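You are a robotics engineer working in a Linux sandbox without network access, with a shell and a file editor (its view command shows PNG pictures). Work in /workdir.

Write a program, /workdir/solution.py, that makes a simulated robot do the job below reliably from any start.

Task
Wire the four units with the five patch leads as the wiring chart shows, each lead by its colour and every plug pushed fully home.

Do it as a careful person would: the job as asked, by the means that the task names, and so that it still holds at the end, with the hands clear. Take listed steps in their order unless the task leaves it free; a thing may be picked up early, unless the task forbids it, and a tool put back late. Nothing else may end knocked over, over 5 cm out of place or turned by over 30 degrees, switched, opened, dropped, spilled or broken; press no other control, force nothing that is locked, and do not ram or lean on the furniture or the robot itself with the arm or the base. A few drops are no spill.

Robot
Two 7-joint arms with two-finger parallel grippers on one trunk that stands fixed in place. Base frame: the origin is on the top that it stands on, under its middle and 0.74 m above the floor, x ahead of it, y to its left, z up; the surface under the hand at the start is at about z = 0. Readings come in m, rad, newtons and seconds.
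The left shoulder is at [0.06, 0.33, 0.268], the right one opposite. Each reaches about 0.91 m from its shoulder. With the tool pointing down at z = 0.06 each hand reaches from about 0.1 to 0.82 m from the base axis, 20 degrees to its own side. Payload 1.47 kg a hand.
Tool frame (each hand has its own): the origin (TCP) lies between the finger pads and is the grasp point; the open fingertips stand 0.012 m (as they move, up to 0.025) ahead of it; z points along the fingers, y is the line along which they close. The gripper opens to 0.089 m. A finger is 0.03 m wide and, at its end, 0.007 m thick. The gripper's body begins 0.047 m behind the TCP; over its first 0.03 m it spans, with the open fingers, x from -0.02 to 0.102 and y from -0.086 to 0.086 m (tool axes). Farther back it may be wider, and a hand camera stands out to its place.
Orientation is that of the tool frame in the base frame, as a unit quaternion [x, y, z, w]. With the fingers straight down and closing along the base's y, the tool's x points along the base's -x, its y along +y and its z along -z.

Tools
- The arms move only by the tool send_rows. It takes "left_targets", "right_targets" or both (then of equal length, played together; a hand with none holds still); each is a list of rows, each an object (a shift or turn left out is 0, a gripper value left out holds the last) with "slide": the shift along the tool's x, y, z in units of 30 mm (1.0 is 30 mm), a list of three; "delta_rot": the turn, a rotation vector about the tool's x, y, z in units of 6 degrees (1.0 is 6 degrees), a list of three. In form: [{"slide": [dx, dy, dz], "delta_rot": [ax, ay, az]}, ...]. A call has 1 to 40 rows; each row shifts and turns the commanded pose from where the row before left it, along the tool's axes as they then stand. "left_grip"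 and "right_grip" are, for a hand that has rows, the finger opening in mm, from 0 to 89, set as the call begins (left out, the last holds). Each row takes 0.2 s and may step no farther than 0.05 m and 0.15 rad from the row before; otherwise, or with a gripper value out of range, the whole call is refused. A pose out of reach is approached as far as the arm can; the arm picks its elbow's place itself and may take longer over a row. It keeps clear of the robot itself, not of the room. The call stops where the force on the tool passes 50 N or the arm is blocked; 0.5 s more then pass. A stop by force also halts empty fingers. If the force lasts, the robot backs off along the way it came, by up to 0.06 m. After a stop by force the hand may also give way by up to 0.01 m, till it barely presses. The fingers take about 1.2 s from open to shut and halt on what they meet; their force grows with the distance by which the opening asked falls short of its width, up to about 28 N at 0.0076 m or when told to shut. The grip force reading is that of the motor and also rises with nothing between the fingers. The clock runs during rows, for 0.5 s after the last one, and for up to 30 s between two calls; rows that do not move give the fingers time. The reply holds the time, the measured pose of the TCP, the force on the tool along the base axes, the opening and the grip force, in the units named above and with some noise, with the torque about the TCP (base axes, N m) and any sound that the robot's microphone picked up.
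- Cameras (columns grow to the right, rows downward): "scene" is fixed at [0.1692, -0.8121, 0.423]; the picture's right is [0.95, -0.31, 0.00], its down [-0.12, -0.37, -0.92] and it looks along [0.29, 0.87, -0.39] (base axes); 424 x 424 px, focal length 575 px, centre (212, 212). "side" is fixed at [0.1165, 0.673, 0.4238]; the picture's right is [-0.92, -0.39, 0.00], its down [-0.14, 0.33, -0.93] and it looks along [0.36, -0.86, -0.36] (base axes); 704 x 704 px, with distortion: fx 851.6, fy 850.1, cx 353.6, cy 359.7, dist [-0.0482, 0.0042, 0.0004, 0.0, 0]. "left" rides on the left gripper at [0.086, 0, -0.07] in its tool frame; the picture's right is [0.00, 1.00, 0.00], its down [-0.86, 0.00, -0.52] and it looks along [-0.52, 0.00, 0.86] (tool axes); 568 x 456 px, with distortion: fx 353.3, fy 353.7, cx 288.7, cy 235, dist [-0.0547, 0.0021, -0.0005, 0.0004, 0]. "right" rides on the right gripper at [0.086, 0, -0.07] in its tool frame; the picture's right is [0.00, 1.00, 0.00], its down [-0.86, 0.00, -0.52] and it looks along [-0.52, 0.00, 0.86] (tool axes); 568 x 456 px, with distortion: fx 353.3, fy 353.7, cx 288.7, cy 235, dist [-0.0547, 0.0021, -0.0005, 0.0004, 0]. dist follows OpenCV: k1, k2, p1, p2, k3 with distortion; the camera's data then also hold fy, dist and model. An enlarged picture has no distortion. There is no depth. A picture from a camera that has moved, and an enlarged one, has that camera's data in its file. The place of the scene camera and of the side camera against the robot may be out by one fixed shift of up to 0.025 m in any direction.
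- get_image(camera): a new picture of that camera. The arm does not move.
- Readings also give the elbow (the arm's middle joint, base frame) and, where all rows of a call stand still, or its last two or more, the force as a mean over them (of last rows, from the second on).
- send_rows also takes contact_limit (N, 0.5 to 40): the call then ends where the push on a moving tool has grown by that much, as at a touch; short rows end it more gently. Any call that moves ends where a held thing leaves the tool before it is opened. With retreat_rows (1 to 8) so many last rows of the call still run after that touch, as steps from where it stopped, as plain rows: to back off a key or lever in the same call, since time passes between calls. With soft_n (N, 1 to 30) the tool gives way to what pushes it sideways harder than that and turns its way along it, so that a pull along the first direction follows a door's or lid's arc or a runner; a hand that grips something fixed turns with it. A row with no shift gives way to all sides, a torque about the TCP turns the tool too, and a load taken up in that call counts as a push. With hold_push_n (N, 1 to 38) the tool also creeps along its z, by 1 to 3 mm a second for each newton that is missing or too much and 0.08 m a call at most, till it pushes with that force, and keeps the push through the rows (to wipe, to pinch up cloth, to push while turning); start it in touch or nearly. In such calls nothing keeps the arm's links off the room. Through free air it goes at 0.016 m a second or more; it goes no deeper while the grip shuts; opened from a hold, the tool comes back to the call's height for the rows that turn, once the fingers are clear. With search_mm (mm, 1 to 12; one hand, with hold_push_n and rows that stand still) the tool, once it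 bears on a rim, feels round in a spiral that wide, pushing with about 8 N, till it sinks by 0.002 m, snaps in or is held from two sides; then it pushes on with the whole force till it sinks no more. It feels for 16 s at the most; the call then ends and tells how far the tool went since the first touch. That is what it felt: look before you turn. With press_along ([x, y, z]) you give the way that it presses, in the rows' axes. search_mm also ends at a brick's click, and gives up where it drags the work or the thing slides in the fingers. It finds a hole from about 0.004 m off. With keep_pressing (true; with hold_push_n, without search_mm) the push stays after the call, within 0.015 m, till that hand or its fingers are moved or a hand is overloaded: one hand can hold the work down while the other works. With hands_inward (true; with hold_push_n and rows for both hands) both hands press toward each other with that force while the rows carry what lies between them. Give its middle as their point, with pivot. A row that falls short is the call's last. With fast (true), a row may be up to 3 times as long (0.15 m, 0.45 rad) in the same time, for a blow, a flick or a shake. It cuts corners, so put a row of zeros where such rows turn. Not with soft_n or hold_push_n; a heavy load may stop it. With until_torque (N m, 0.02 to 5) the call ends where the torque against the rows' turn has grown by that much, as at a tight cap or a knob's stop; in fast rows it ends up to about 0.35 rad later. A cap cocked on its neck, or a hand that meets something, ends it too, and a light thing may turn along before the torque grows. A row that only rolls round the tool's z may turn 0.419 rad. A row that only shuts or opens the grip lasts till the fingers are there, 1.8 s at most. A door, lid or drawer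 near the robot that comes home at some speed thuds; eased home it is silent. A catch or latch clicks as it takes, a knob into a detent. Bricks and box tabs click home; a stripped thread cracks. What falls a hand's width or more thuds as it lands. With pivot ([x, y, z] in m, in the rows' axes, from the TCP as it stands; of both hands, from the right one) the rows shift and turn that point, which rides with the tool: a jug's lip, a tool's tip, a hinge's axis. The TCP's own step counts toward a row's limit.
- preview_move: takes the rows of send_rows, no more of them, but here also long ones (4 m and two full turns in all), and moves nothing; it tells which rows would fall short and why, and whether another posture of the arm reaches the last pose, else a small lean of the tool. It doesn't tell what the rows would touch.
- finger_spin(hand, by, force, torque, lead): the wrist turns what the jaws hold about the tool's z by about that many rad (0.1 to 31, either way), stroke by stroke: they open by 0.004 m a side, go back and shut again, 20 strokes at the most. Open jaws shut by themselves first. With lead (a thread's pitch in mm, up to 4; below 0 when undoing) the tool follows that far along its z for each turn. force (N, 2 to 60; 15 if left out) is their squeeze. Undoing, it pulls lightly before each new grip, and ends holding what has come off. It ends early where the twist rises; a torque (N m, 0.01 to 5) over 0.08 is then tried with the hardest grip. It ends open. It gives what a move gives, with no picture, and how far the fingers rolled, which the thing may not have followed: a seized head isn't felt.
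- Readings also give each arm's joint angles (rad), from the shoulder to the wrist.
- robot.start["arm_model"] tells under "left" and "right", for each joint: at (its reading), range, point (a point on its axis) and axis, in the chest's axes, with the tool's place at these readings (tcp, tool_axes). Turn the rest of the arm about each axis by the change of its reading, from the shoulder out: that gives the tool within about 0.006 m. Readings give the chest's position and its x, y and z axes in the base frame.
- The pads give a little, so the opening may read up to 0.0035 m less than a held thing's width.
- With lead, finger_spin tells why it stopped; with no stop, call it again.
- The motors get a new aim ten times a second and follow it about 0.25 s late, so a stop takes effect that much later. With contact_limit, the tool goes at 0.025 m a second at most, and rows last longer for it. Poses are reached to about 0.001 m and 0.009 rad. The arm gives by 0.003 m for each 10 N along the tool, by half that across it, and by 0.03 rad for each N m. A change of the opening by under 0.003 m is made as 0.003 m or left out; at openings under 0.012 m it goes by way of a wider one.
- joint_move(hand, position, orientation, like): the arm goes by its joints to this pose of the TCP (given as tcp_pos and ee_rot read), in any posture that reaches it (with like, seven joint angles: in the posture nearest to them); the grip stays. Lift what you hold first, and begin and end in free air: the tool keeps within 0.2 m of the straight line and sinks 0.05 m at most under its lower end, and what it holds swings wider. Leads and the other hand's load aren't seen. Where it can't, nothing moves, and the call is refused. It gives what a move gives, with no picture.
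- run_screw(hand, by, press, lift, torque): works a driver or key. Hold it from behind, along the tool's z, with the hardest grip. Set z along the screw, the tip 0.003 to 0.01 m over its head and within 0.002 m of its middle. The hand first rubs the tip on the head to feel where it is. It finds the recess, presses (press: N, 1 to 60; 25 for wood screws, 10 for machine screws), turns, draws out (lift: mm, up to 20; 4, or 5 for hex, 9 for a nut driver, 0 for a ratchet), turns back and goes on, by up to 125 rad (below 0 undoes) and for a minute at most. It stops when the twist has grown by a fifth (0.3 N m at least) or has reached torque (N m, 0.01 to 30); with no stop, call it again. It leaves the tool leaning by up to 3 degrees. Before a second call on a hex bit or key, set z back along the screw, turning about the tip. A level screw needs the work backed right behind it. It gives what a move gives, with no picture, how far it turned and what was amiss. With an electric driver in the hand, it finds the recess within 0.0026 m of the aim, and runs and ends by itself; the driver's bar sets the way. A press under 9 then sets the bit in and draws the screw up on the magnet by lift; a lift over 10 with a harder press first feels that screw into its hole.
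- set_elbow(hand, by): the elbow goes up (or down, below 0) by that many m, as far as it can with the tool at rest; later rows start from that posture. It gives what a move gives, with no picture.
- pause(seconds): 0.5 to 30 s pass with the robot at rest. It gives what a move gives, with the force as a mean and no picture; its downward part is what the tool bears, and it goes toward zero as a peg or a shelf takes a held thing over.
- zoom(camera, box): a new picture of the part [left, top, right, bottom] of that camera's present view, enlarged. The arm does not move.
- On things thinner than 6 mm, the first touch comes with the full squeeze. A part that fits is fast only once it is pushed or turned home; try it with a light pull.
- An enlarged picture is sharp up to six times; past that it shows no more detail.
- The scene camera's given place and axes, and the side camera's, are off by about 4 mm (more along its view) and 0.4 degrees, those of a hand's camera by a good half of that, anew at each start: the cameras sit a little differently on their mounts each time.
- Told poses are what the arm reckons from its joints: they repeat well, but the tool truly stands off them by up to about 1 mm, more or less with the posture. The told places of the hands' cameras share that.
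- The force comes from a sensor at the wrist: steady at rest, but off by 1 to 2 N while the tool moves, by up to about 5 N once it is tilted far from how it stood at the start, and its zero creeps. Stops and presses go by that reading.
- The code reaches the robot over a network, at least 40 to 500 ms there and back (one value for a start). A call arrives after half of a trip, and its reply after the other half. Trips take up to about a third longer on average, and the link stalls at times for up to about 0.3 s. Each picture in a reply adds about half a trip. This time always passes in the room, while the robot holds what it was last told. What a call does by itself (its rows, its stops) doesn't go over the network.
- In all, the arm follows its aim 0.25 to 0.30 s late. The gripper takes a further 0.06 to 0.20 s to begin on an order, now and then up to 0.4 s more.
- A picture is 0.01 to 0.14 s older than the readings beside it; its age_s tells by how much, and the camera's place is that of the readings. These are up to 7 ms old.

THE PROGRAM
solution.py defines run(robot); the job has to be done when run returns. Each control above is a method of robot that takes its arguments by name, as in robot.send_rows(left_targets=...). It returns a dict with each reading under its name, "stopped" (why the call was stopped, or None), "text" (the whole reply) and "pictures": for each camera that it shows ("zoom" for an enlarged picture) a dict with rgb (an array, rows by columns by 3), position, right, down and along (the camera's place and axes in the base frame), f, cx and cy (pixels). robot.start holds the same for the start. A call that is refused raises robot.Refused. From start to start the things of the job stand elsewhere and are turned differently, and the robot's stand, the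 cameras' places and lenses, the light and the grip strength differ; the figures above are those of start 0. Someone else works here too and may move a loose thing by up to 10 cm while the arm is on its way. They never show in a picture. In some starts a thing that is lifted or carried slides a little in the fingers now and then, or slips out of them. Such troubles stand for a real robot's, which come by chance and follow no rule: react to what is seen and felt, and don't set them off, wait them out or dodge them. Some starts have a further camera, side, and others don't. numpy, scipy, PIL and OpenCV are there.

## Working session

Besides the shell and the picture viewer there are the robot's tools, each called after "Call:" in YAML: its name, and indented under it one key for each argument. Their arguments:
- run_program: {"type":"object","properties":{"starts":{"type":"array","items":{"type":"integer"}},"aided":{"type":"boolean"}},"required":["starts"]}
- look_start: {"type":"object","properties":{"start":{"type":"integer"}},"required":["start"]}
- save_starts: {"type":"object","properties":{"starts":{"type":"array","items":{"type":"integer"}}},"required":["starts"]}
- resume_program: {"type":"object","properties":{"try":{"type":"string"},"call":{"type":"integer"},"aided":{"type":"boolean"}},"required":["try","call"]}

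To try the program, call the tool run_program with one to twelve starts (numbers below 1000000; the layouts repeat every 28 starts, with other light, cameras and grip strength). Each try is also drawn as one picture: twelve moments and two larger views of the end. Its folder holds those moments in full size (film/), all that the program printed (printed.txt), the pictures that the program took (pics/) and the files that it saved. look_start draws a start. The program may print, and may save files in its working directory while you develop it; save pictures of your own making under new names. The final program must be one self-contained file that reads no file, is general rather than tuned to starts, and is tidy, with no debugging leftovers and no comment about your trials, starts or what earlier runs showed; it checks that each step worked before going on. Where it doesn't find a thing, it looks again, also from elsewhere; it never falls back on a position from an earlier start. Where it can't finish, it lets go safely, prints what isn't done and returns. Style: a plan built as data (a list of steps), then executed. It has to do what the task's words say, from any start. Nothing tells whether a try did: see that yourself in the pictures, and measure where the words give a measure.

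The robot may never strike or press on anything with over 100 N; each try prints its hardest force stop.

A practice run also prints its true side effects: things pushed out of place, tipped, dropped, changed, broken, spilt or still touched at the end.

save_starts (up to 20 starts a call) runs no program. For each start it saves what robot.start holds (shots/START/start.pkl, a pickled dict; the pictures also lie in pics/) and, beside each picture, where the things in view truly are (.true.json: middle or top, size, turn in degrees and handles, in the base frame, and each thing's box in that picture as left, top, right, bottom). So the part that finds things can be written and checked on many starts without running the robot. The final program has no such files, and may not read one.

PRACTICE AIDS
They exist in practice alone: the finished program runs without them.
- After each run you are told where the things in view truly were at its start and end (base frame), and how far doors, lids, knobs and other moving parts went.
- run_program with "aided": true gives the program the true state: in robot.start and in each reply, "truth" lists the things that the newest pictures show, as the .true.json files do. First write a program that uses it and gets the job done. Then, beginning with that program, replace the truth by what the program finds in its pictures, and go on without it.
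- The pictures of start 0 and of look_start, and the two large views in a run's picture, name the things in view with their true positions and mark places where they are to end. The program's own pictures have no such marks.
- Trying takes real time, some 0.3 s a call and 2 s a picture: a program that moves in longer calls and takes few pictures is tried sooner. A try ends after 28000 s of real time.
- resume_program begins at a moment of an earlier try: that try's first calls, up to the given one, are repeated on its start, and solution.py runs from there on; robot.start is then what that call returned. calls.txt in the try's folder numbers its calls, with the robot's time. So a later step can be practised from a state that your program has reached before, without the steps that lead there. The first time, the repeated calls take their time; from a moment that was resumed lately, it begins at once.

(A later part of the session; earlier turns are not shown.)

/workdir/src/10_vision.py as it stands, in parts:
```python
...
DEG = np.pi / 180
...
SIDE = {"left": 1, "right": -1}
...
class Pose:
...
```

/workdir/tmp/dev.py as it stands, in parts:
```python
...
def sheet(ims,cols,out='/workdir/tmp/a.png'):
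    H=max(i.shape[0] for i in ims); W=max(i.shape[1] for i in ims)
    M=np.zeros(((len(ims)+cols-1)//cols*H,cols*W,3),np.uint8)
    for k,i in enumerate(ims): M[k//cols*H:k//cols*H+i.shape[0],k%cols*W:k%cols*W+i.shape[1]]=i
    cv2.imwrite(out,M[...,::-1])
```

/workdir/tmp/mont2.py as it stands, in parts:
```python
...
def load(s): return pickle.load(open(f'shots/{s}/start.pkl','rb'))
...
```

```bash
cd /workdir && cat src/30_arms.py src/90_main.py build.sh tmp/hook.py
```

```text
# ---------------------------------------------------------------- the arms

SHOULDER = {hand: np.array([0.06, 0.33 * side, 0.268]) for hand, side in SIDE.items()}
PARK = {hand: tool_pose([0.27, 0.38 * side, 0.25]) for hand, side in SIDE.items()}
POSTURE = [-1.8, 1.45, 2.3, 2.6, -0.85, 1.8, -2.15]
REACH = 0.665
SAFE_HEIGHT = 0.11


def strain(hand, place, yaw=0.0):
    """How hard it is for this hand to stand over that place with that yaw; over 1, it cannot."""
    way = place - SHOULDER[hand]
    inward = -SIDE[hand] * (wrap(yaw) - np.arctan2(way[1], way[0]))
    return np.inf if inward > 32 * DEG else np.hypot(way[0], way[1]) / REACH


def between(hand, start, goal, stride):
    """Evenly spaced tool poses from start to goal, turning the way round that this hand's wrist allows."""
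    first, last = (np.r_[pose.p, wrap(pose.yaw - SIDE[hand] * 70 * DEG) + SIDE[hand] * 70 * DEG, pose.tilt]
                   for pose in (start, goal))
    count = np.ceil(max(np.linalg.norm((last - first)[:3]) / stride, np.linalg.norm((last - first)[3:]) / 0.11, 1))
    return [tool_pose(each[:3], *each[3:]) for each in np.linspace(first, last, int(count) + 1)[1:]]


class Arms:
    """The two arms with their cameras. One works at a time; the other waits at its side."""

    def __init__(self, robot):
        self.robot = robot
        self.reply = robot.start
        self.hand = None
        self.mounts = {}
        self.whites = {}

    def call(self, control, **arguments):
        try:
            return getattr(self.robot, control)(**arguments)
        except self.robot.Refused as refusal:
            raise Trouble(f"{control} was refused: {refusal}") from refusal

    def reading(self, name):
        return np.array(self.reply[f"{self.hand}_{name}"], float)

    @property
    def pose(self):
        return Pose(self.reading("tcp_pos"), Rotation.from_quat(self.reading("ee_rot")).as_matrix())

    @property
    def force(self):
        return self.reading("ft_force")

    @property
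    def width(self):
        return float(self.reading("width"))

    def follow(self, poses, rest=0, grip=None, **options):
        """Send the rows that lead through these poses, then rest. Returns why they stopped, if they did."""
        steps = [before.inverse() @ after for before, after in zip([self.pose] + poses, poses)]
        rows = [{"slide": (step.p / (30 * MM)).tolist(),
                 "delta_rot": (Rotation.from_matrix(step.R).as_rotvec() / (6 * DEG)).tolist()} for step in steps]
        rows += [{}] * rest
        if grip is not None:
            options[f"{self.hand}_grip"] = grip / MM
        for first in range(0, len(rows), 40):
            self.reply = self.call("send_rows", **{f"{self.hand}_targets": rows[first:first + 40]}, **options)
            if self.reply["stopped"]:
                break
        return self.reply["stopped"]

    def move(self, *way, stride=0.04, **options):
        poses = [self.pose]
        for goal in way:
            poses += between(self.hand, poses[-1], goal, stride)
        return self.follow(poses[1:], **options)

    def slide(self, shift, stride=2 * MM, **options):
        count = max(1, int(np.ceil(np.linalg.norm(shift) / stride)))
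        return self.follow([self.pose.shifted(shift * (k + 1) / count) for k in range(count)], **options)

    def grip(self, opening):
        self.follow([], rest=1, grip=opening)
        return self.width

    def fly(self, goal, grip=None):
        """Go to this pose through the free air above the work."""
        ends = [pose.at_height(SAFE_HEIGHT) for pose in (self.pose, goal) if pose.p[2] < SAFE_HEIGHT - MM]
        stopped = self.move(*ends, goal, rest=2, grip=grip)
        if not stopped and self.miss(goal) > 3 * MM:
            stopped = self.move(goal, rest=2)
        if stopped or self.miss(goal) > 6 * MM:
            raise Trouble(f"the {self.hand} hand did not get to {goal.p.round(2)}: {stopped or 'it fell short'}")

    def miss(self, goal):
        error = self.pose.inverse() @ goal
        return np.linalg.norm(error.p) + 0.1 * Rotation.from_matrix(error.R).magnitude()

    def park(self):
        """Take the working hand to its side, in the posture from which it reaches the whole row."""
        if self.hand is None:
            return
        goal = PARK[self.hand]
        self.move(self.pose.at_height(max(self.pose.p[2], SAFE_HEIGHT)), goal)
        if self.miss(goal) > 0.01 or abs(self.reading("joint angles") - POSTURE).max() > 0.8:
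            self.reply = self.call("joint_move", hand=self.hand, position=goal.p.tolist(),
                                   orientation=Rotation.from_matrix(goal.R).as_quat().tolist(), like=POSTURE)
        self.hand = None

    def use(self, hand):
        if hand != self.hand:
            self.park()
            self.hand = hand

    def picture(self):
        return self.call("get_image", camera=self.hand)["pictures"][self.hand]

    def calibrate(self, hand):
        """Find where this hand's camera sits, from pictures of the open fingers before different backgrounds."""
        self.use(hand)
        self.park()
        self.use(hand)
        if self.width < 0.085:
            self.follow([], rest=8, grip=0.089)
        pictures = []
        for shift in ([0, 0, 0], [-0.04, -0.12, 0], [0.05, -0.2, -0.05], [0, -0.06, -0.08]):
            self.fly(PARK[hand].shifted(np.array(shift) * [1, SIDE[hand], 1]))
            pictures.append(self.picture())
            if len(pictures) > 1 and (mount := find_mount(pictures, self.width)) is not None:
                self.mounts[hand] = mount
                return
        raise Trouble(f"the {hand} camera does not show the fingers clearly")

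    def look(self):
        view = View(self.picture(), self.pose.p, self.mounts[self.hand])
        self.whites[self.hand] = view.white
        view.hide_fingers(self.width)
        return view

    def look_between_fingers(self):
        picture = self.call("zoom", camera=self.hand, box=[189, 230, 389, 430])["pictures"]["zoom"]
        return View(picture, self.pose.p, self.mounts[self.hand], self.whites[self.hand])


# ---------------------------------------------------------------- the plan

@dataclass
class Step:
    action: str
    colour: str = ""
    tries: int = 0
    blocked: bool = False


def make_plan(job):
    return [Step("plug_in", colour) for colour in job.lead_order() for _ in range(2)]


def execute(job, plan):
    steps = deque(plan)
    while steps:
        step = steps.popleft()
        step.tries += 1
        print('==', step, job.arms.reply['time_s'])  #DBG
        try:
            if getattr(job, step.action)(step):
                continue
        except Trouble as trouble:
            print(f"{step.action} {step.colour}: {trouble}")
            step.blocked = isinstance(trouble, Blocked)
            job.let_go()
        if step.tries < 5:
            steps.appendleft(step)


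def run(robot):
    job = Job(robot)
    try:
        for hand in ("right", "left"):
            job.arms.calibrate(hand)
        print('mounts', {h: ((m - CAMERA_MOUNT) * 1000).round(1) for h, m in job.arms.mounts.items()})  #DBG
        job.find_units()
        job.read_chart()
        job.survey()
        execute(job, make_plan(job))
    except Trouble as trouble:
        print(f"Stopped: {trouble}")
    job.let_go()
    job.arms.park()
    for socket, colour in enumerate(job.wiring):
        if socket not in job.seated:
            print(f"Not done: the {colour} plug in socket {socket + 1} from the left.")
#!/bin/bash
# build.sh dev [extra.py] | final
cd /workdir
if [ "$1" = final ]; then cat src/*.py | grep -v '#DBG' > solution.py; else cat src/*.py $2 tmp/hook.py > solution.py; fi
python3 -c "import ast;ast.parse(open('solution.py').read())" && wc -l solution.py


# ---- development hook
import pickle as _pickle, traceback as _tb, time as _time
np.set_printoptions(precision=3, suppress=True, linewidth=200)
class _Rec:
    def __init__(s, robot):
        s._r = robot; s.Refused = robot.Refused; s.start = robot.start; s.log = [('start', {}, s._slim(robot.start))]
    def _slim(s, rep):
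        rep = dict(rep)
        if rep.get('pictures'): rep['pictures'] = {k: dict(v, rgb=cv2.imencode('.png', v['rgb'])[1]) for k, v in rep['pictures'].items()}
        return rep
    def __getattr__(s, name):
        def f(**a):
            try: rep = getattr(s._r, name)(**a)
            except s.Refused as e:
                s.log.append((name, a, str(e))); raise
            s.log.append((name, a, s._slim(rep)))
            return rep
        return f
_run = run
_print = print
def run(robot):
    global print
    rec = _Rec(robot); t = _time.time()
    print = lambda *a: _print(f'[{len(rec.log) - 1}]', *a)
    try: _run(rec)
    except Exception: _print(_tb.format_exc())
    finally:
        _pickle.dump(rec.log, open('rec.pkl', 'wb')); _print('real', round(_time.time() - t), 'cpu', round(_time.process_time()), 'pictures', sum(n in ('get_image', 'zoom') for n, _, _ in rec.log))
```

```bash
cd /workdir && cat src/40_job.py
```

```text
# ---------------------------------------------------------------- grasps

OPENING = 22 * MM
CORD_OPENING = 16 * MM
CARRY_HEIGHT = 0.09
STAND_OFF = 9 * MM
TOOL_ON_PLUG = turn("y", np.pi)

# The fingers from above: half their length, how far they reach beyond the opening, and from what height up.
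FOOTPRINT = np.array([[15.5, 7.5, 0], [10, 14.5, 10], [14, 27, 46]]) * MM
PLUG_MARKS = np.vstack([grid(np.linspace(-13, 13, 7), (-7, 0, 7), [7]), grid((-16, -20, -23), (-3.5, 3.5), [4]),
                        grid((17, 22, 27), (-1.7, 1.7), [2])]) * MM
PLUG_TOP = grid(np.linspace(-11, 11, 12), (-4, 0, 4), [7]) * MM
UNDER_PADS = grid(np.linspace(-16, 16, 9), (-18, -15, -12, 12, 15, 18), [0]) * MM


class Blocked(Trouble):
    """The fingers cannot get a clean hold on the plug where it lies."""


@dataclass
class Grasp:
    setback: float
    opening: float
    height: float

    def tool(self, plug):
        return tool_pose(plug.p - self.setback * heading(plug.yaw) + self.height * UP, plug.yaw)


def clearance(place, yaw, opening, obstacles):
    """The level room between the fingers, come down over this place, and these points on top of things."""
    local = abs(level_pose(place * [1, 1, 0], yaw).inverse().apply(obstacles))
    gaps = [np.maximum(local[:, 0] - length, local[:, 1] - opening / 2 - reach)[local[:, 2] > height + 2 * MM]
            for length, reach, height in FOOTPRINT]
    return np.concatenate(gaps).min(initial=np.inf)


def other_labels(colour):
    return [label for label, name in enumerate(COLOURS) if name != colour]


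def covered(views, plug, labels):
    """Whether a cord with one of these labels lies across the plug's body."""
    return max(share([view], plug.apply(PLUG_TOP), labels) for view in views) > 0.07


def cord_path(start, end):
    """About where a lead's cord lies between two plugs: a curve of the cord's length that leaves both straight."""
    t = np.linspace(0, 1, 40)[:, None]
    a, b = (plug.apply([BOOT_END, 0, 0]) for plug in (start, end))
    for pull in np.arange(0.02, 0.26, 0.01):
        path = ((1 - t) ** 3 * a + 3 * t * (1 - t) ** 2 * (a - pull * start.R[:, 0])
                + 3 * t ** 2 * (1 - t) * (b - pull * end.R[:, 0]) + t ** 3 * b)
        if np.linalg.norm(np.diff(path, axis=0), axis=1).sum() > CORD_LENGTH:
            break
    return np.vstack([start.p, path, end.p])


def burial(path, plugs):
    """About how many of these plugs a cord along this path would lie on."""
    return sum(np.exp(-(apart(path, plug.p).min() / 0.025) ** 2) for plug in plugs)


# ---------------------------------------------------------------- the job

class Job:
    """What is known of the bench, and the steps that work on it."""

    def __init__(self, robot):
        self.arms = Arms(robot)
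        self.rack = None
        self.wiring = ()
        self.seated = set()
        self.loose = {colour: [] for colour in COLOURS}
        self.views = []

    def sockets(self, colour):
        return [socket for socket, wanted in enumerate(self.wiring) if wanted == colour]

    def empty(self, colour):
        return [socket for socket in self.sockets(colour) if socket not in self.seated]

    def obstacles(self, but=None):
        plugs = [plug for plugs in self.loose.values() for plug in plugs if plug is not but]
        plugs += [self.rack.seat(socket) for socket in self.seated]
        solid = self.rack.solid(160)
        return np.vstack([solid[solid[:, 2] > 0]] + [plug.apply(PLUG_MARKS) for plug in plugs])

    def best_hand(self, *poses):
        """The hand that stands over all these poses most easily, or None; the working hand is favoured."""
        strains = {hand: max(strain(hand, pose.p, pose.yaw) for pose in poses) for hand in SIDE}
        able = [hand for hand in SIDE if strains[hand] <= 1]
        return min(able, key=lambda hand: strains[hand] - 0.12 * (hand == self.arms.hand), default=None)

    def nearest_hand(self, place):
        return self.best_hand(level_pose(place, 0)) or ("left" if place[1] > 0 else "right")

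    # ------------------------------------------------------------ looking

    def find_units(self):
        views = []
        for x, shift in ((0.35, 0.0), (0.30, 0.05), (0.38, -0.05)):
            for hand, ys in (("left", (0.19, 0.07)), ("right", (-0.30, -0.19, -0.07))):
                self.arms.use(hand)
                for y in ys:
                    self.arms.fly(tool_pose([x, y + shift, 0.13], tilt=22 * DEG))
                    views.append(self.arms.look())
            self.rack = find_rack(views, 2 * len(COLOURS)) or find_rack(views[-5:], 2 * len(COLOURS))
            if self.rack:
                print('rack', self.rack.sockets[:, :2].T * 1000, self.rack.yaw / DEG)  #DBG
                return
        raise Trouble("the row of sockets is not found")

    def read_chart(self):
        middle = self.rack.sockets.mean(0)
        for hand, back, aside, tilt in (("right", 0.08, 0, 50), ("right", 0.13, -0.03, 55), ("left", 0.11, 0.05, 55)):
            self.arms.use(hand)
            self.arms.fly(tool_pose([middle[0] - back, middle[1] + aside, 0.25], tilt=tilt * DEG), grip=0.089)
            self.wiring = chart_colours(self.arms.look())
            if self.wiring:
                return
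        raise Trouble("the chart cannot be read")

    def look(self):
        """A view without the units and the seated plugs."""
        view = self.arms.look()
        view.hide(self.rack.solid())
        for socket in self.seated:
            for shape in (BODY, BOOT):
                view.hide(self.rack.seat(socket).apply(shape * 1.2))
        return view

    def look_down(self, place, height, grip):
        """Look down on a place from as near to it as the arm and the chart allow."""
        tcp = np.array([min(place[0] + 0.03, self.rack.sockets[:, 0].min() + 0.02), place[1], height])
        way = (tcp - SHOULDER[self.arms.hand]) * [1, 1, 0]
        tcp -= unit(way) * max(0, np.linalg.norm(way) - 0.62)
        self.arms.fly(tool_pose(tcp, tilt=-15 * DEG), grip=grip)
        return self.look()

    def note_plugs(self, views):
        """Update the loose plugs from these views; those that lie outside them are kept."""
        self.views = views
        for colour, known in self.loose.items():
            if not self.empty(colour):
                known.clear()
                continue
            found = find_plugs(views, colour, self.rack)
            unseen = [plug for plug in known if share(views, plug.apply(ON_BODY), COLOURS.index(colour), 1) > 0.6
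                      and all(apart(plug.p, other.p) > 0.02 for other in found)]
            self.loose[colour] = (found + unseen)[:len(self.empty(colour))]
        print('loose', {c: [(round(p.p[0] * 1000), round(p.p[1] * 1000), round(p.p[2] * 1000, 1), round(p.yaw / DEG)) for p in ps] for c, ps in self.loose.items() if ps})  #DBG

    def survey(self, colours=COLOURS):
        """Look over the whole bench, and again from elsewhere while plugs of these colours are missing."""
        middle = self.rack.sockets.mean(0)
        for back, height, asides in ((0.10, 0.22, (-0.22, 0.02, 0.26)), (0.22, 0.22, (0.26, 0.02, -0.22)),
                                     (0.05, 0.14, (-0.32, -0.16, 0, 0.16, 0.32))):
            views = []
            for aside in asides:
                place = middle + [-back, aside, 0]
                self.arms.use(self.nearest_hand(place))
                views.append(self.look_down(place, height, 0.089))
            self.note_plugs(views)
            if all(len(self.loose[colour]) == len(self.empty(colour)) for colour in colours):
                return

    def inspect(self, place):
        """Look closely at a place, from its left and from its right."""
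        asides = (0.06, -0.06) if self.arms.pose.p[1] > place[1] else (-0.06, 0.06)
        self.note_plugs([self.look_down(place + [0, aside, 0], 0.125, OPENING) for aside in asides])

    # ------------------------------------------------------------ choosing

    def lead_order(self):
        """The order of the leads that leaves the fewest loose plugs under cords."""
        loops = {colour: cord_path(*map(self.rack.seat, self.sockets(colour))) for colour in COLOURS}
        cost = {(first, later): burial(loops[first], self.loose[later])
                + sum(covered(self.views, plug, COLOURS.index(later)) for plug in self.loose[first])
                for first, later in itertools.permutations(COLOURS, 2)}
        return min(itertools.permutations(COLOURS),
                   key=lambda order: sum(cost[pair] for pair in itertools.combinations(order, 2)))

    def grasp_for(self, colour, plug):
        """A grasp with room for the fingers, or None."""
        if covered(self.views, plug, other_labels(colour)):
            return None
        obstacles = self.obstacles(but=plug)
        for setback, opening in itertools.product((6 * MM, 10 * MM, 14 * MM), (OPENING, 18 * MM)):
            place = level_pose(plug.p - setback * heading(plug.yaw), plug.yaw).at_height(CORD_RADIUS)
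            if clearance(place.p, plug.yaw, opening, obstacles) > 1.5 * MM:
                cords = share(self.views, place.apply(UNDER_PADS), range(DARK)) > 0.04
                return Grasp(setback, opening, SHUT_TIP - (2.2 * MM if cords else 5.2 * MM))
        return None

    def choose(self, colour):
        """The plug to move next and its socket: one that can be taken, and that leaves the other end free."""
        plugs, sockets = self.loose[colour], self.empty(colour)

        def cost(pair):
            plug, socket = pair
            seat = self.rack.seat(socket)
            total = 5 * (self.grasp_for(colour, plug) is None or self.best_hand(plug) is None)
            total += 1 * (self.best_hand(plug, seat) is None)
            for other in (each for each in plugs if each is not plug):
                total += 2 * ((plug.p[1] > other.p[1]) != (socket == min(sockets)))
                total += 8 * max(0, apart(seat.p, other.p) - 0.2)
                total += 1.5 * burial(cord_path(seat, other)[:20], [other])
            return total

        return min(itertools.product(plugs, sockets), key=cost)

    # ------------------------------------------------------------ handling

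    def take(self, colour, plug, grasp):
        """Close the fingers on a plug's body. Returns the plug's pose in the tool frame."""
        arms = self.arms
        arms.fly(grasp.tool(plug).at_height(CARRY_HEIGHT), grip=grasp.opening)
        view = self.look()
        again, agreement = fit_plug([view], colour, plug, LYING * [1, 1, 0.1, 0.1, 0.1, 0.5])
        print('take', colour, (plug.p * 1000).round(1), round(plug.yaw / DEG, 1), 'pitch', round(plug.R[2, 0] / DEG, 1), 'again', ((plug.inverse() @ again).p * 1000).round(1), round((again.yaw - plug.yaw) / DEG, 1), round(agreement, 2), grasp)  #DBG
        if agreement < 0.35 or apart(again.p, plug.p) > 4 * MM:
            raise Trouble(f"the {colour} plug is no longer where it was seen")
        if again.p[2] < BODY_HALF[2] + 2 * MM and abs(again.R[2, 0]) < 6 * DEG:
            again = level_pose(view.back_project(view.project(again.p), BODY_HALF[2])[0], again.yaw)
        goal = grasp.tool(again)
        if arms.move(goal.at_height(CARRY_HEIGHT - 0.015), goal, stride=5 * MM, rest=1, contact_limit=6):
            raise Blocked(f"the fingers meet something over the {colour} plug")
        width = arms.grip(0)
        if abs(width - 2 * BODY_HALF[1]) > 1.2 * MM:
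            arms.grip(grasp.opening)
            raise (Blocked if width > 2 * MM else Trouble)(f"the fingers shut to {width / MM:.0f} mm on the {colour} plug")
        self.loose[colour].remove(plug)
        held = arms.pose.inverse() @ again
        return Pose(held.p * [1, 0, 1], TOOL_ON_PLUG @ turn("y", -np.arcsin(again.R[2, 0])))

    def carry(self, *way):
        """Move what is held, gently, and stop if its cord catches."""
        before = self.arms.width
        stopped = self.arms.move(*way, stride=0.02, rest=2, contact_limit=5)
        if self.arms.width < before - 2.5 * MM:
            raise Trouble("the lead slipped out of the fingers")
        if stopped:
            raise Trouble(f"the lead caught on something: {stopped}")

    def lift(self):
        """The way up from the table: a little backward, away from the units and out from under things."""
        here = self.arms.pose
        back = here.shifted(-15 * MM * heading(here.yaw))
        return here.shifted(12 * MM * UP), back.at_height(here.p[2] + 0.025), back.at_height(CARRY_HEIGHT)

    def lay_down(self, colour, y, ahead=0.0):
        """Lay the held plug, which lies that far ahead of the fingers, on a free spot near this y."""
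        arms = self.arms
        face = self.rack.sockets[:, 0].mean()
        self.carry(arms.pose.at_height(CARRY_HEIGHT + ahead / 2), tool_pose([face - 0.1, y, CARRY_HEIGHT + ahead / 2]))
        view = self.look()
        spots = grid(face - np.arange(0.09, 0.19, 0.01), y + np.arange(-0.08, 0.081, 0.01), [BODY_HALF[2]])
        around = grid(np.linspace(-0.035, 0.035, 29), np.linspace(-0.03, 0.03, 25), [0])
        taken = share([view], spots[:, None] + around, other_labels(colour) + [DARK], unseen=1)
        usable = np.array([strain(arms.hand, spot) <= 1 for spot in spots])
        spot = spots[np.argmin(taken + 0.1 * apart(spots, [face - 0.1, y, 0]) + ~usable)]
        print('lay down at', spot, taken.min())  #DBG
        above = tool_pose(spot + [-ahead / 2, 0, 0]).at_height(arms.pose.p[2])
        self.carry(above)
        arms.move(tool_pose([spot[0] - ahead, spot[1], SHUT_TIP + 2 * MM]), stride=5 * MM, contact_limit=4)
        arms.grip(OPENING)
        self.loose[colour].append(level_pose(spot, 0))

    def pull_out(self, colour, plug, y):
        """Draw a plug that cannot be taken where it lies out by its cord, and lay it down near this y."""
        arms = self.arms
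        behind = plug.apply([-0.06, 0, 0])
        arms.use(self.nearest_hand(behind))
        self.inspect(behind)
        plug = min(self.loose[colour], key=lambda each: apart(each.p, plug.p), default=None)
        if plug is None:
            raise Trouble(f"the {colour} plug is no longer where it was seen")
        obstacles = self.obstacles()
        along = grid(np.linspace(-14, 14, 8), [0], [0]) * MM
        beside = grid(np.linspace(-17, 17, 12), (-16, -13, -10, -7, 7, 10, 13, 16), [0]) * MM
        holds = []
        path = trace_cord(self.views, colour, plug)
        for index in range(3, len(path) - 2):
            chord = path[index - 2].p - path[index + 2].p
            hold = level_pose(path[index].p, np.arctan2(chord[1], chord[0]))
            if clearance(hold.p, hold.yaw, CORD_OPENING, obstacles) > 1.5 * MM:
                doubt = (8 * share(self.views, hold.apply(beside), range(DARK), unseen=1)
                         + 3 * share(self.views, hold.apply(along), other_labels(colour))
                         + 1 - share(self.views, hold.apply(along), COLOURS.index(colour)))
                holds.append((doubt + 0.012 * index, index, hold))
        if not holds:
            raise Trouble(f"the {colour} cord cannot be taken")
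        doubt, index, hold = min(holds, key=lambda each: each[0])
        print('pull out', colour, 'path', len(path), 'index', index, round(doubt, 2), (hold.p * 1000).round(1), round(hold.yaw / DEG))  #DBG
        yaw = hold.yaw if strain(arms.hand, hold.p, hold.yaw) < np.inf else hold.yaw + np.pi
        goal = tool_pose([*hold.p[:2], SHUT_TIP - 4 * MM], yaw)
        arms.fly(goal.at_height(CARRY_HEIGHT), grip=CORD_OPENING)
        arms.move(goal.at_height(SHUT_TIP + 6 * MM), stride=5 * MM, contact_limit=5)
        arms.move(goal, stride=1.5 * MM, contact_limit=3)
        print('touch', arms.pose.p, arms.force)  #DBG
        if arms.pose.p[2] > SHUT_TIP + 2 * MM:
            raise Trouble(f"the fingers meet something over the {colour} cord")
        width = arms.grip(0)
        print('cord width', width, arms.force)  #DBG
        if not 0.8 * MM < width < 6 * MM:
            arms.grip(CORD_OPENING)
            raise Trouble(f"the fingers shut to {width / MM:.0f} mm on the {colour} cord")
        self.loose[colour].remove(plug)
        here = arms.pose
        back = here.shifted(-0.05 * heading(hold.yaw))
        self.carry(here.shifted(16 * MM * UP), back.at_height(here.p[2] + 0.03))
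        self.lay_down(colour, y, ahead=index * 5 * MM - BOOT_END)

    # ------------------------------------------------------------ plugging in

    def aim(self, colour, socket, held):
        """From one look at the held plug and its socket: the plug's pose in the tool frame, and its seat."""
        view = self.arms.look_between_fingers()
        held = view.tool.inverse() @ measure_held(view, colour, view.tool @ held)
        ring, score = best_ring(view, self.rack.sockets[socket], 5 * MM)
        seat = self.rack.seat(socket)
        print('aim', (held.p * 1000).round(1), 'pitch', round(held.R[2, 0] / DEG, 1), 'ring', ((ring - self.rack.sockets[socket]) * 1000).round(1), round(score, 2))  #DBG
        if score > 0.08:
            seat = seat.shifted(ring - self.rack.sockets[socket])
        return held, seat

    def ease(self, zero):
        """Give way till the hand neither pushes nor pulls the plug."""
        for _ in range(4):
            load = self.arms.force - zero
            if np.linalg.norm(load) < 3:
                return
            self.arms.slide(load * 0.3 * MM, rest=1)

    def push_home(self, colour, held, seat, zero):
        """Push the held plug, whose pin is in the hole, till its body meets the unit."""
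        arms = self.arms
        inward = seat.R[:, 0]
        for push in (19, 25, 31):
            left = (seat.p - (arms.pose @ held).p) @ inward
            arms.slide((max(left, 0) + push * 0.6 * MM) * inward, stride=1.5 * MM,
                       contact_limit=max(2.0, push + (arms.force - zero) @ inward))
            print('  pushed', push, 'left', round(left * 1000, 1), '->', round((seat.p - (arms.pose @ held).p) @ inward * 1000, 1), (arms.force - zero).round(1), arms.reply.get('heard'), (arms.reply['stopped'] or '')[:40])  #DBG
            self.ease(zero)
            view = arms.look_between_fingers()
            plug = measure_held(view, colour, view.tool @ held)
            held = view.tool.inverse() @ plug
            print('  gap', round((seat.p - plug.p) @ inward * 1000, 1), (held.p * 1000).round(1), 'pitch', round(held.R[2, 0] / DEG, 1), (arms.force - zero).round(1))  #DBG
            if (seat.p - plug.p) @ inward < 1.2 * MM:
                return
        raise Trouble(f"the {colour} plug does not go home")

    def insert(self, colour, socket, held):
        """Bring the held plug's pin into the socket and push it home."""
        arms = self.arms
        held, seat = self.aim(colour, socket, held)
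        home = seat @ held.inverse()
        fronts = home.apply(grid([-FINGER_HALF], [0], (SHUT_TIP, -5 * MM)))
        if abs(home.tilt) > 12 * DEG or self.rack.depth(fronts).max() > -0.5 * MM:
            raise Trouble(f"the {colour} plug has shifted too far in the fingers")
        inward = seat.R[:, 0]
        self.carry(home.shifted(-(PIN_LENGTH + 4 * MM) * inward))
        zero = arms.force
        arms.move(home.shifted(-(PIN_LENGTH - 5.5 * MM) * inward), stride=1.5 * MM, contact_limit=7)
        depth = PIN_LENGTH - (home.p - arms.pose.p) @ inward
        print('  entered', round(depth * 1000, 1), ((arms.pose.p - home.p) * 1000).round(1), (arms.force - zero).round(1), (arms.reply['stopped'] or '')[:40])  #DBG
        if depth < 2.5 * MM:
            arms.follow([], rest=3, hold_push_n=12, search_mm=5, press_along=(arms.pose.R.T @ inward).tolist())
            depth = PIN_LENGTH - (home.p - arms.pose.p) @ inward
            print('  searched', round(depth * 1000, 1), ((arms.pose.p - home.p) * 1000).round(1), (arms.force - zero).round(1), arms.reply['stopped'], arms.reply.get('heard'))  #DBG
            self.ease(zero)
        if depth < 3 * MM:
            raise Trouble(f"the {colour} plug's pin does not find the hole")
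        self.push_home(colour, held, seat, zero)

    # ------------------------------------------------------------ the steps

    def plug_in(self, step):
        """Get one more plug of this colour home. Returns False where the plug only got to a better place."""
        colour, arms = step.colour, self.arms
        if not self.empty(colour):
            return True
        if not self.loose[colour]:
            self.survey([colour])
        if not self.loose[colour]:
            raise Trouble(f"no loose {colour} plug is seen")
        plug, socket = self.choose(colour)
        arms.use(self.best_hand(plug, self.rack.seat(socket)) or self.nearest_hand(plug.p))
        self.inspect(plug.p)
        if not self.loose[colour]:
            raise Trouble(f"the {colour} plug is no longer where it was seen")
        plug, socket = self.choose(colour)
        seat = self.rack.seat(socket)
        grasp = self.grasp_for(colour, plug)
        hand = self.best_hand(plug, seat) or self.best_hand(plug)
        midway = np.clip((plug.p[1] + seat.p[1]) / 2, -0.2, 0.1)
        if step.blocked or grasp is None or hand is None:
            step.blocked = False
            self.pull_out(colour, plug, midway)
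            return False
        arms.use(hand)
        held = self.take(colour, plug, grasp)
        way = self.lift()
        if strain(hand, seat.p, seat.yaw) > 1:
            self.carry(*way)
            self.lay_down(colour, midway)
            return False
        ready = tool_pose(seat.p, seat.yaw)
        ready = ready.shifted(-ready.R @ held.p - (PIN_LENGTH + STAND_OFF) * seat.R[:, 0])
        clear = way[-1].shifted(-max(0, self.rack.depth(way[-1].p) + 0.04) * seat.R[:, 0])
        self.carry(*way, clear, ready.at_height(CARRY_HEIGHT), ready)
        try:
            self.insert(colour, socket, held)
        except Trouble:
            arms.slide(-max(0, self.rack.depth(arms.pose.p - ready.p + seat.p) + BODY_HALF[0] + 5 * MM) * seat.R[:, 0])
            if arms.width > 2 * MM:
                self.lay_down(colour, seat.p[1])
            raise
        arms.grip(OPENING)
        self.seated.add(socket)
        return True

    def let_go(self):
        """Set down whatever the working hand still holds, and lift the hand."""
        arms = self.arms
        if arms.hand is None:
            return
        if arms.reading("finger_force") > 10 and arms.width > 0.8 * MM:
            arms.move(arms.pose.at_height(SHUT_TIP + 3 * MM), stride=5 * MM, contact_limit=4)
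        if arms.width < CORD_OPENING - MM:
            arms.grip(OPENING)
        arms.move(arms.pose.at_height(max(arms.pose.p[2], SAFE_HEIGHT)))
```

```bash
cd /workdir && ls runs/010_start0 runs/010_start0/film; cat tmp/dev.py; sed -n 66,100p runs/010_start0/calls.txt | cut -c1-250
```

```text
runs/010_start0:
calls.txt
film
film.png
pics
printed.txt
rec.pkl
solution.py

runs/010_start0/film:
00_0s.png
01_26s.png
02_47s.png
03_68s.png
04_95s.png
05_122s.png
06_154s.png
07_192s.png
08_248s.png
09_322s.png
10_388s.png
11_487s.png
import sys,glob,pickle,os,time
src=''.join(open(f).read() for f in sorted(glob.glob('/workdir/src/[1-8]*.py')))
exec(compile(src,'/workdir/tmp/all.py','exec')); open('/workdir/tmp/all.py','w').write(src)
np.set_printoptions(precision=2,suppress=True,linewidth=170)
def LOG(r): return pickle.load(open((glob.glob(f'/workdir/runs/{r}*')[0])+'/log.pkl','rb'))
def toolpose(e,h=None):
    h=h or e['cam']; st=e['state']; return Pose(np.array(st[h+'_tcp_pos']),Rotation.from_quat(st[h+'_ee_rot']).as_matrix())
OFF={'left':np.array([-0.24,-0.84,-2.04])*MM,'right':np.array([-0.16,-0.48,-1.89])*MM}
def V(e,white=None): return View(e['pic'],toolpose(e).p,CAMERA_MOUNT+OFF[e['cam']],white)
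def draw(view,poses,sc=1,col=(255,255,255),pts=(),hid=False):
    im=np.clip(view.rgb*170,0,255).astype(np.uint8)
    if hid: im[view.labels==HIDDEN]=im[view.labels==HIDDEN]//2+np.array([60,0,60],np.uint8)
    im=cv2.resize(im,None,fx=sc,fy=sc,interpolation=cv2.INTER_CUBIC)
    for pose in poses:
        for sh in (BODY,BOOT):
            hull=cv2.convexHull(view.project(pose.apply(sh)).astype(np.float32))[:,0]
            cv2.polylines(im,[(((hull+0.5)*sc-0.5)*16).round().astype(np.int32)],True,col,1,cv2.LINE_AA,4)
        cv2.circle(im,tuple(int(k) for k in ((view.project(pose.apply(PIN_TIP))+0.5)*sc-0.5).round()),2,(255,0,255),-1)
    for p in pts: cv2.circle(im,tuple(int(k) for k in ((view.project(p)+0.5)*sc-0.5).round()),2,(0,255,255),-1)
    return im
def sheet(ims,cols,out='/workdir/tmp/a.png'):
    H=max(i.shape[0] for i in ims); W=max(i.shape[1] for i in ims)
    M=np.zeros(((len(ims)+cols-1)//cols*H,cols*W,3),np.uint8)
    for k,i in enumerate(ims): M[k//cols*H:k//cols*H+i.shape[0],k%cols*W:k%cols*W+i.shape[1]]=i
    cv2.imwrite(out,M[...,::-1])
66 119.4 s send_rows
67 121.8 s send_rows
68 122.0 s get_image
69 124.0 s send_rows
70 124.2 s get_image
71 127.3 s send_rows
72 127.5 s get_image
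73 131.2 s send_rows
74 132.7 s send_rows
75 144.4 s send_rows
76 144.6 s zoom
77 145.8 s send_rows
78 150.3 s send_rows
79 150.5 s get_image
80 153.6 s send_rows
81 157.2 s send_rows
82 158.5 s send_rows
83 159.6 s send_rows
84 163.1 s send_rows
85 166.2 s send_rows
86 166.6 s get_image
87 168.7 s send_rows
88 168.9 s get_image
89 171.5 s send_rows
90 171.7 s get_image
91 175.6 s send_rows
92 181.2 s send_rows
93 191.5 s send_rows
94 192.6 s send_rows
95 194.3 s send_rows
96 194.5 s get_image
97 196.4 s send_rows
98 196.6 s get_image
99 199.5 s send_rows
100 199.7 s get_image
```

View /workdir/runs/010_start0/film.png

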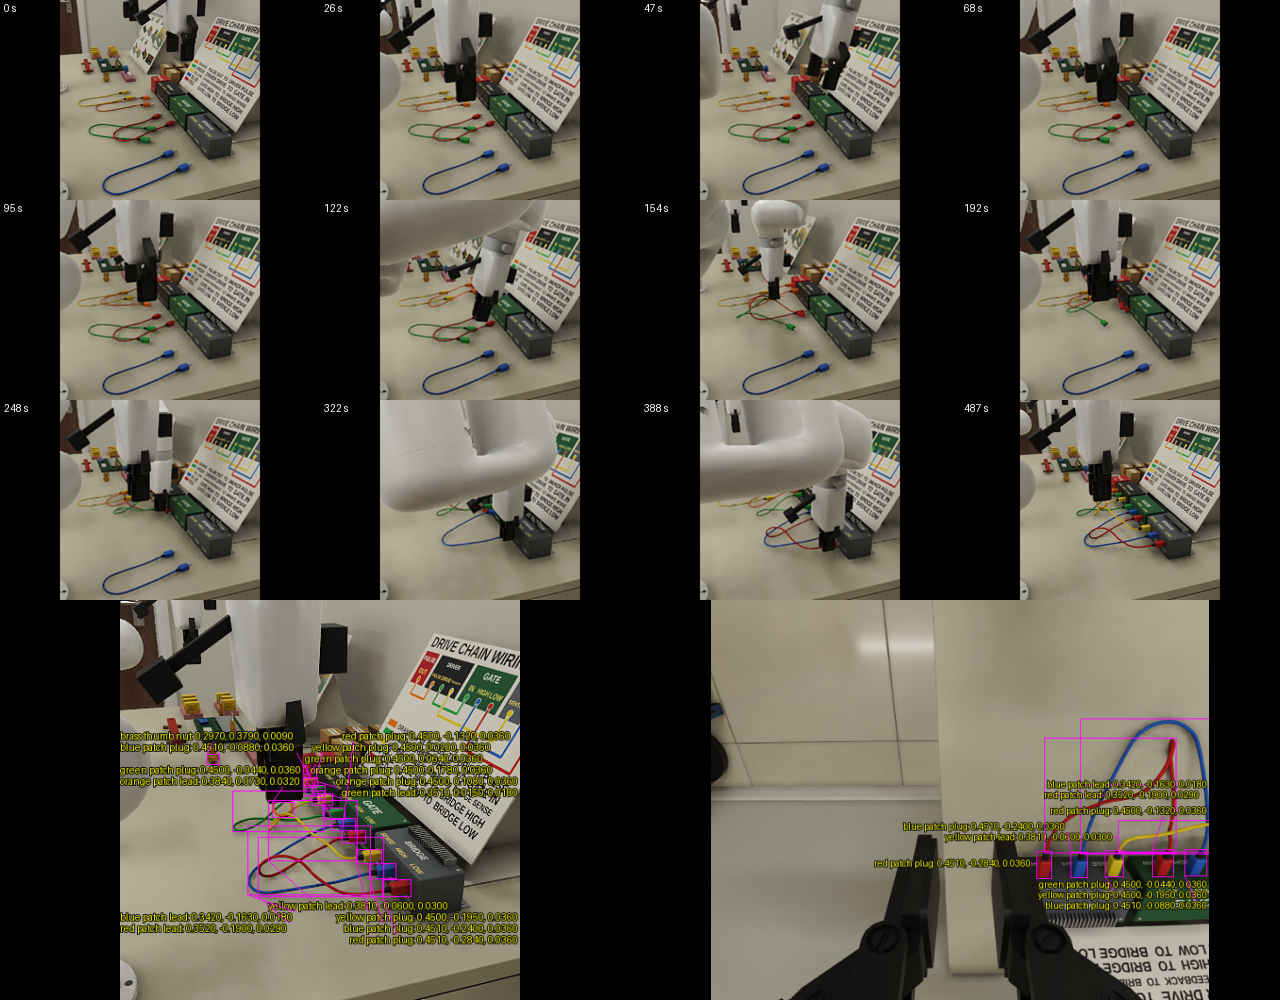

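```bash
cd /workdir && cat >> tmp/dev.py <<'EOF'
def REC(r):
    L=pickle.load(open((glob.glob(f'/workdir/runs/{r}*')[0])+'/rec.pkl','rb'))
    for n,a,rep in L:
        if isinstance(rep,dict) and rep.get('pictures'):
            for k,v in rep['pictures'].items(): v['rgb']=cv2.imdecode(v['rgb'],1)
    return L
def brief(L,a,b):
    for i in range(a,min(b+1,len(L))):
        n,ar,rep=L[i]
        opts={k:(len(v) if 'targets' in k else v) for k,v in ar.items()}
        if isinstance(rep,str): print(i,n,opts,'REFUSED',rep); continue
        h=[x for x in SIDE if x+'_targets' in ar or ar.get('hand')==x]
        if h:
            h=h[0]; P=Pose(np.array(rep[h+'_tcp_pos']),Rotation.from_quat(rep[h+'_ee_rot']).as_matrix())
            print(i,round(rep['time_s'],1),opts,(P.p*1000).round(1),'yaw',round(P.yaw/DEG,1),'tilt',round(P.tilt/DEG,1),'F',rep[h+'_ft_force'],'w',round(rep[h+'_width']*1000,1),rep.get('heard') or '',(rep['stopped'] or '')[:70])
        else: print(i,n,ar)
def pics(L,idx,cols=3,size=None):
    ims=[]
    for i in idx:
        im=list(L[i][2]['pictures'].values())[0]['rgb'].copy()
        if size: im=cv2.resize(im,None,fx=size/im.shape[1],fy=size/im.shape[1],interpolation=cv2.INTER_AREA)
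        im=np.ascontiguousarray(im[::-1,::-1])
        cv2.putText(im,str(i),(5,20),0,0.7,(255,0,255),2); ims.append(im)
    sheet(ims,cols)
EOF
cat > tmp/t10.py <<'EOF'
exec(open('/workdir/tmp/dev.py').read())
L=REC('010'); brief(L,66,112); pics(L,[70,72,76,79,88,90,96,98,100],3,500)
print(L[93][2]['text'])
EOF
python3 tmp/t10.py
```

```text
66 119.4 {'left_targets': 11} [268.5 379.2 248.9] yaw 0.2 tilt -0.0 F [0.0, -0.2, -0.1] w 21.8  
67 121.8 {'right_targets': 8, 'right_grip': 22.0} [ 359.  -237.6  124.7] yaw 0.0 tilt -14.7 F [-0.4, 0.0, 0.0] w 21.8  
68 get_image {'camera': 'right'}
69 124.0 {'right_targets': 6, 'right_grip': 22.0} [ 359.3 -117.9  125.7] yaw -0.0 tilt -15.2 F [-0.5, -0.1, -0.1] w 21.8  
70 get_image {'camera': 'right'}
71 127.3 {'right_targets': 9, 'right_grip': 22.0} [ 323.9 -174.7   89.7] yaw -31.5 tilt -0.3 F [-0.3, 0.0, 0.1] w 21.5  
72 get_image {'camera': 'right'}
73 131.2 {'right_targets': 14, 'contact_limit': 6} [ 324.5 -174.7   29.9] yaw -32.7 tilt 0.1 F [-0.3, 0.1, 0.8] w 21.8  
74 132.7 {'right_targets': 1, 'right_grip': 0.0} [ 324.6 -174.8   29.9] yaw -32.7 tilt 0.1 F [-0.2, 0.0, 0.4] w 14.0  
75 144.4 {'right_targets': 18, 'contact_limit': 5} [416.9 -42.9  59.5] yaw -0.1 tilt -0.2 F [-0.5, 0.3, 0.2] w 14.0  
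76 zoom {'camera': 'right', 'box': [189, 230, 389, 430]}
77 145.8 {'right_targets': 2} [413.1 -43.3  59. ] yaw -0.1 tilt -0.2 F [-0.4, 0.4, 0.1] w 14.0  
78 150.3 {'right_targets': 7, 'contact_limit': 5} [359.7 -43.6  89.6] yaw -0.0 tilt -0.1 F [-0.2, 0.2, 0.1] w 14.0  
79 get_image {'camera': 'right'}
80 153.6 {'right_targets': 5, 'contact_limit': 5} [339.9  -4.1  89.3] yaw 0.5 tilt 0.5 F [-0.1, 0.2, 0.2] w 14.0  
81 157.2 {'right_targets': 13, 'contact_limit': 4} [338.4  -3.8  30. ] yaw -0.2 tilt -0.2 F [-0.6, 0.3, 1.0] w 14.0  stopped in row 13 (right hand): the force on the tool changed by as mu
82 158.5 {'right_targets': 1, 'right_grip': 22.0} [338.4  -3.8  30. ] yaw -0.2 tilt -0.2 F [-0.6, 0.5, 0.3] w 21.8  
83 159.6 {'right_targets': 2} [338.9  -4.2 109.4] yaw -0.1 tilt -0.1 F [0.0, 0.3, 0.3] w 21.8  
84 163.1 {'right_targets': 12} [ 267.5 -379.6  249.4] yaw -0.1 tilt -0.0 F [-0.4, 0.2, 0.3] w 21.8  
85 166.2 {'left_targets': 12, 'left_grip': 22.0} [369.3  56.8 124.5] yaw 0.1 tilt -14.9 F [-0.1, 0.3, -0.3] w 21.8  
86 get_image {'camera': 'left'}
87 168.7 {'left_targets': 6, 'left_grip': 22.0} [369.2 -63.6 124.8] yaw 0.0 tilt -15.1 F [0.0, 0.3, -0.2] w 21.8  
88 get_image {'camera': 'left'}
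89 171.5 {'left_targets': 7, 'left_grip': 22.0} [354.3 -23.2  90.4] yaw 13.4 tilt -0.3 F [0.1, 0.4, -0.2] w 21.8  
90 get_image {'camera': 'left'}
91 175.6 {'left_targets': 15, 'contact_limit': 6} [357.  -23.   30.2] yaw 12.4 tilt 0.1 F [0.0, 0.3, 0.0] w 21.8  
92 181.2 {'left_targets': 1, 'left_grip': 0.0} [356.8 -23.1  30.3] yaw 12.4 tilt 0.2 F [-1.9, 11.0, 1.1] w 14.4  
93 191.5 {'left_targets': 15, 'contact_limit': 5} [419.   63.8  59.9] yaw -0.2 tilt -0.1 F [-0.2, 0.1, -0.4] w 24.6  stopped in row 15 (left hand): the force on the tool passed its limit 
94 192.6 {'left_targets': 2} [417.7  63.6 109. ] yaw -0.7 tilt 0.2 F [0.1, 0.3, -0.9] w 17.2  
95 194.3 {'left_targets': 5, 'left_grip': 22.0} [396.4 -46.  125.1] yaw 0.3 tilt -15.1 F [0.1, 0.2, -0.4] w 21.8  
96 get_image {'camera': 'left'}
97 196.4 {'left_targets': 5, 'left_grip': 22.0} [ 395.6 -165.1  125. ] yaw -0.0 tilt -15.3 F [-0.2, 0.0, -0.5] w 21.8  
98 get_image {'camera': 'left'}
99 199.5 {'left_targets': 8, 'left_grip': 22.0} [400.   33.3  90.1] yaw 13.1 tilt 0.1 F [0.0, 0.1, 0.0] w 21.8  
100 get_image {'camera': 'left'}
101 203.6 {'left_targets': 15, 'contact_limit': 6} [400.5  33.8  26.3] yaw 12.2 tilt 0.0 F [0.0, 0.1, -0.4] w 21.8  
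102 205.0 {'left_targets': 1, 'left_grip': 0.0} [400.7  33.9  26.3] yaw 12.2 tilt 0.0 F [0.2, 0.0, -0.4] w 14.0  
103 212.6 {'left_targets': 12, 'contact_limit': 5} [418.   64.3  55.7] yaw -0.1 tilt 0.1 F [0.1, 0.2, -0.5] w 14.0  
104 zoom {'camera': 'left', 'box': [189, 230, 389, 430]}
105 214.2 {'left_targets': 3, 'contact_limit': 5} [422.6  64.4  54.6] yaw -0.1 tilt 1.7 F [-0.1, 0.3, -0.3] w 14.0  
106 216.4 {'left_targets': 7, 'contact_limit': 7} [430.7  64.   54.7] yaw -0.1 tilt 1.7 F [-2.9, -0.3, 1.0] w 14.0  
107 219.6 {'left_targets': 15, 'contact_limit': np.float64(16.201568536090935)} [441.5  64.1  54.7] yaw -0.1 tilt 1.7 F [5.4, -1.8, -3.8] w 14.0 snap stopped in row 13 (left hand): the force on the tool changed by as muc
108 220.9 {'left_targets': 3} [441.5  64.1  54.7] yaw -0.1 tilt 1.7 F [3.3, -0.7, -1.9] w 14.0  
109 222.0 {'left_targets': 2} [441.5  64.   54.6] yaw 0.0 tilt 1.7 F [2.1, 1.5, 2.1] w 14.0  
110 223.1 {'left_targets': 2} [441.6  64.1  54.7] yaw -0.2 tilt 1.6 F [0.5, 0.8, 0.5] w 14.0  
111 zoom {'camera': 'left', 'box': [189, 230, 389, 430]}
112 224.7 {'left_targets': 1, 'left_grip': 22.0} [441.5  64.1  54.6] yaw -0.2 tilt 1.5 F [0.0, 0.1, -0.4] w 21.8  
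time_s: 191.5
left_tcp_pos: [0.419, 0.0638, 0.0599]
left_ee_rot: [0.002, 1.0, 0.002, -0.001]
left_ft_force: [-0.2, 0.1, -0.4]
left_mean force: [0.36, 1.83, -0.18]
left_moment: [-0.01, -0.02, 0.02]
left_width: 0.0246
left_finger_force: 0.1
left_joint angles: [-0.326, 0.372, 0.96, 2.302, -0.494, 0.684, -2.152]
left_elbow: [0.2012, 0.3321, 0.5299]
right_tcp_pos: [0.2686, -0.3798, 0.25]
right_ee_rot: [0.001, 1.0, -0.001, -0.001]
right_ft_force: [-0.5, 0.3, 0.2]
right_mean force: [-0.48, 0.29, 0.23]
right_moment: [-0.04, -0.07, 0.0]
right_width: 0.0218
right_finger_force: 0.0
right_joint angles: [-2.07, 1.482, 2.464, 2.618, -0.716, 1.892, -2.403]
right_elbow: [-0.0489, -0.599, 0.3348]
left joints allow a turn about the tool's z of: [1.222, -5.585]
chest position: [0.0001, 0.0001, 0.268]
chest axes: [[1.0, 0.0, 0.0], [0.0, 1.0, 0.0], [0.0, 0.0, 1.0]]
stops so far: 1, the hardest at 50 N
stopped in row 15 (left hand): the force on the tool passed its limit at 50 N (the readings are from after the stop); the commanded pose is now the measured one
```

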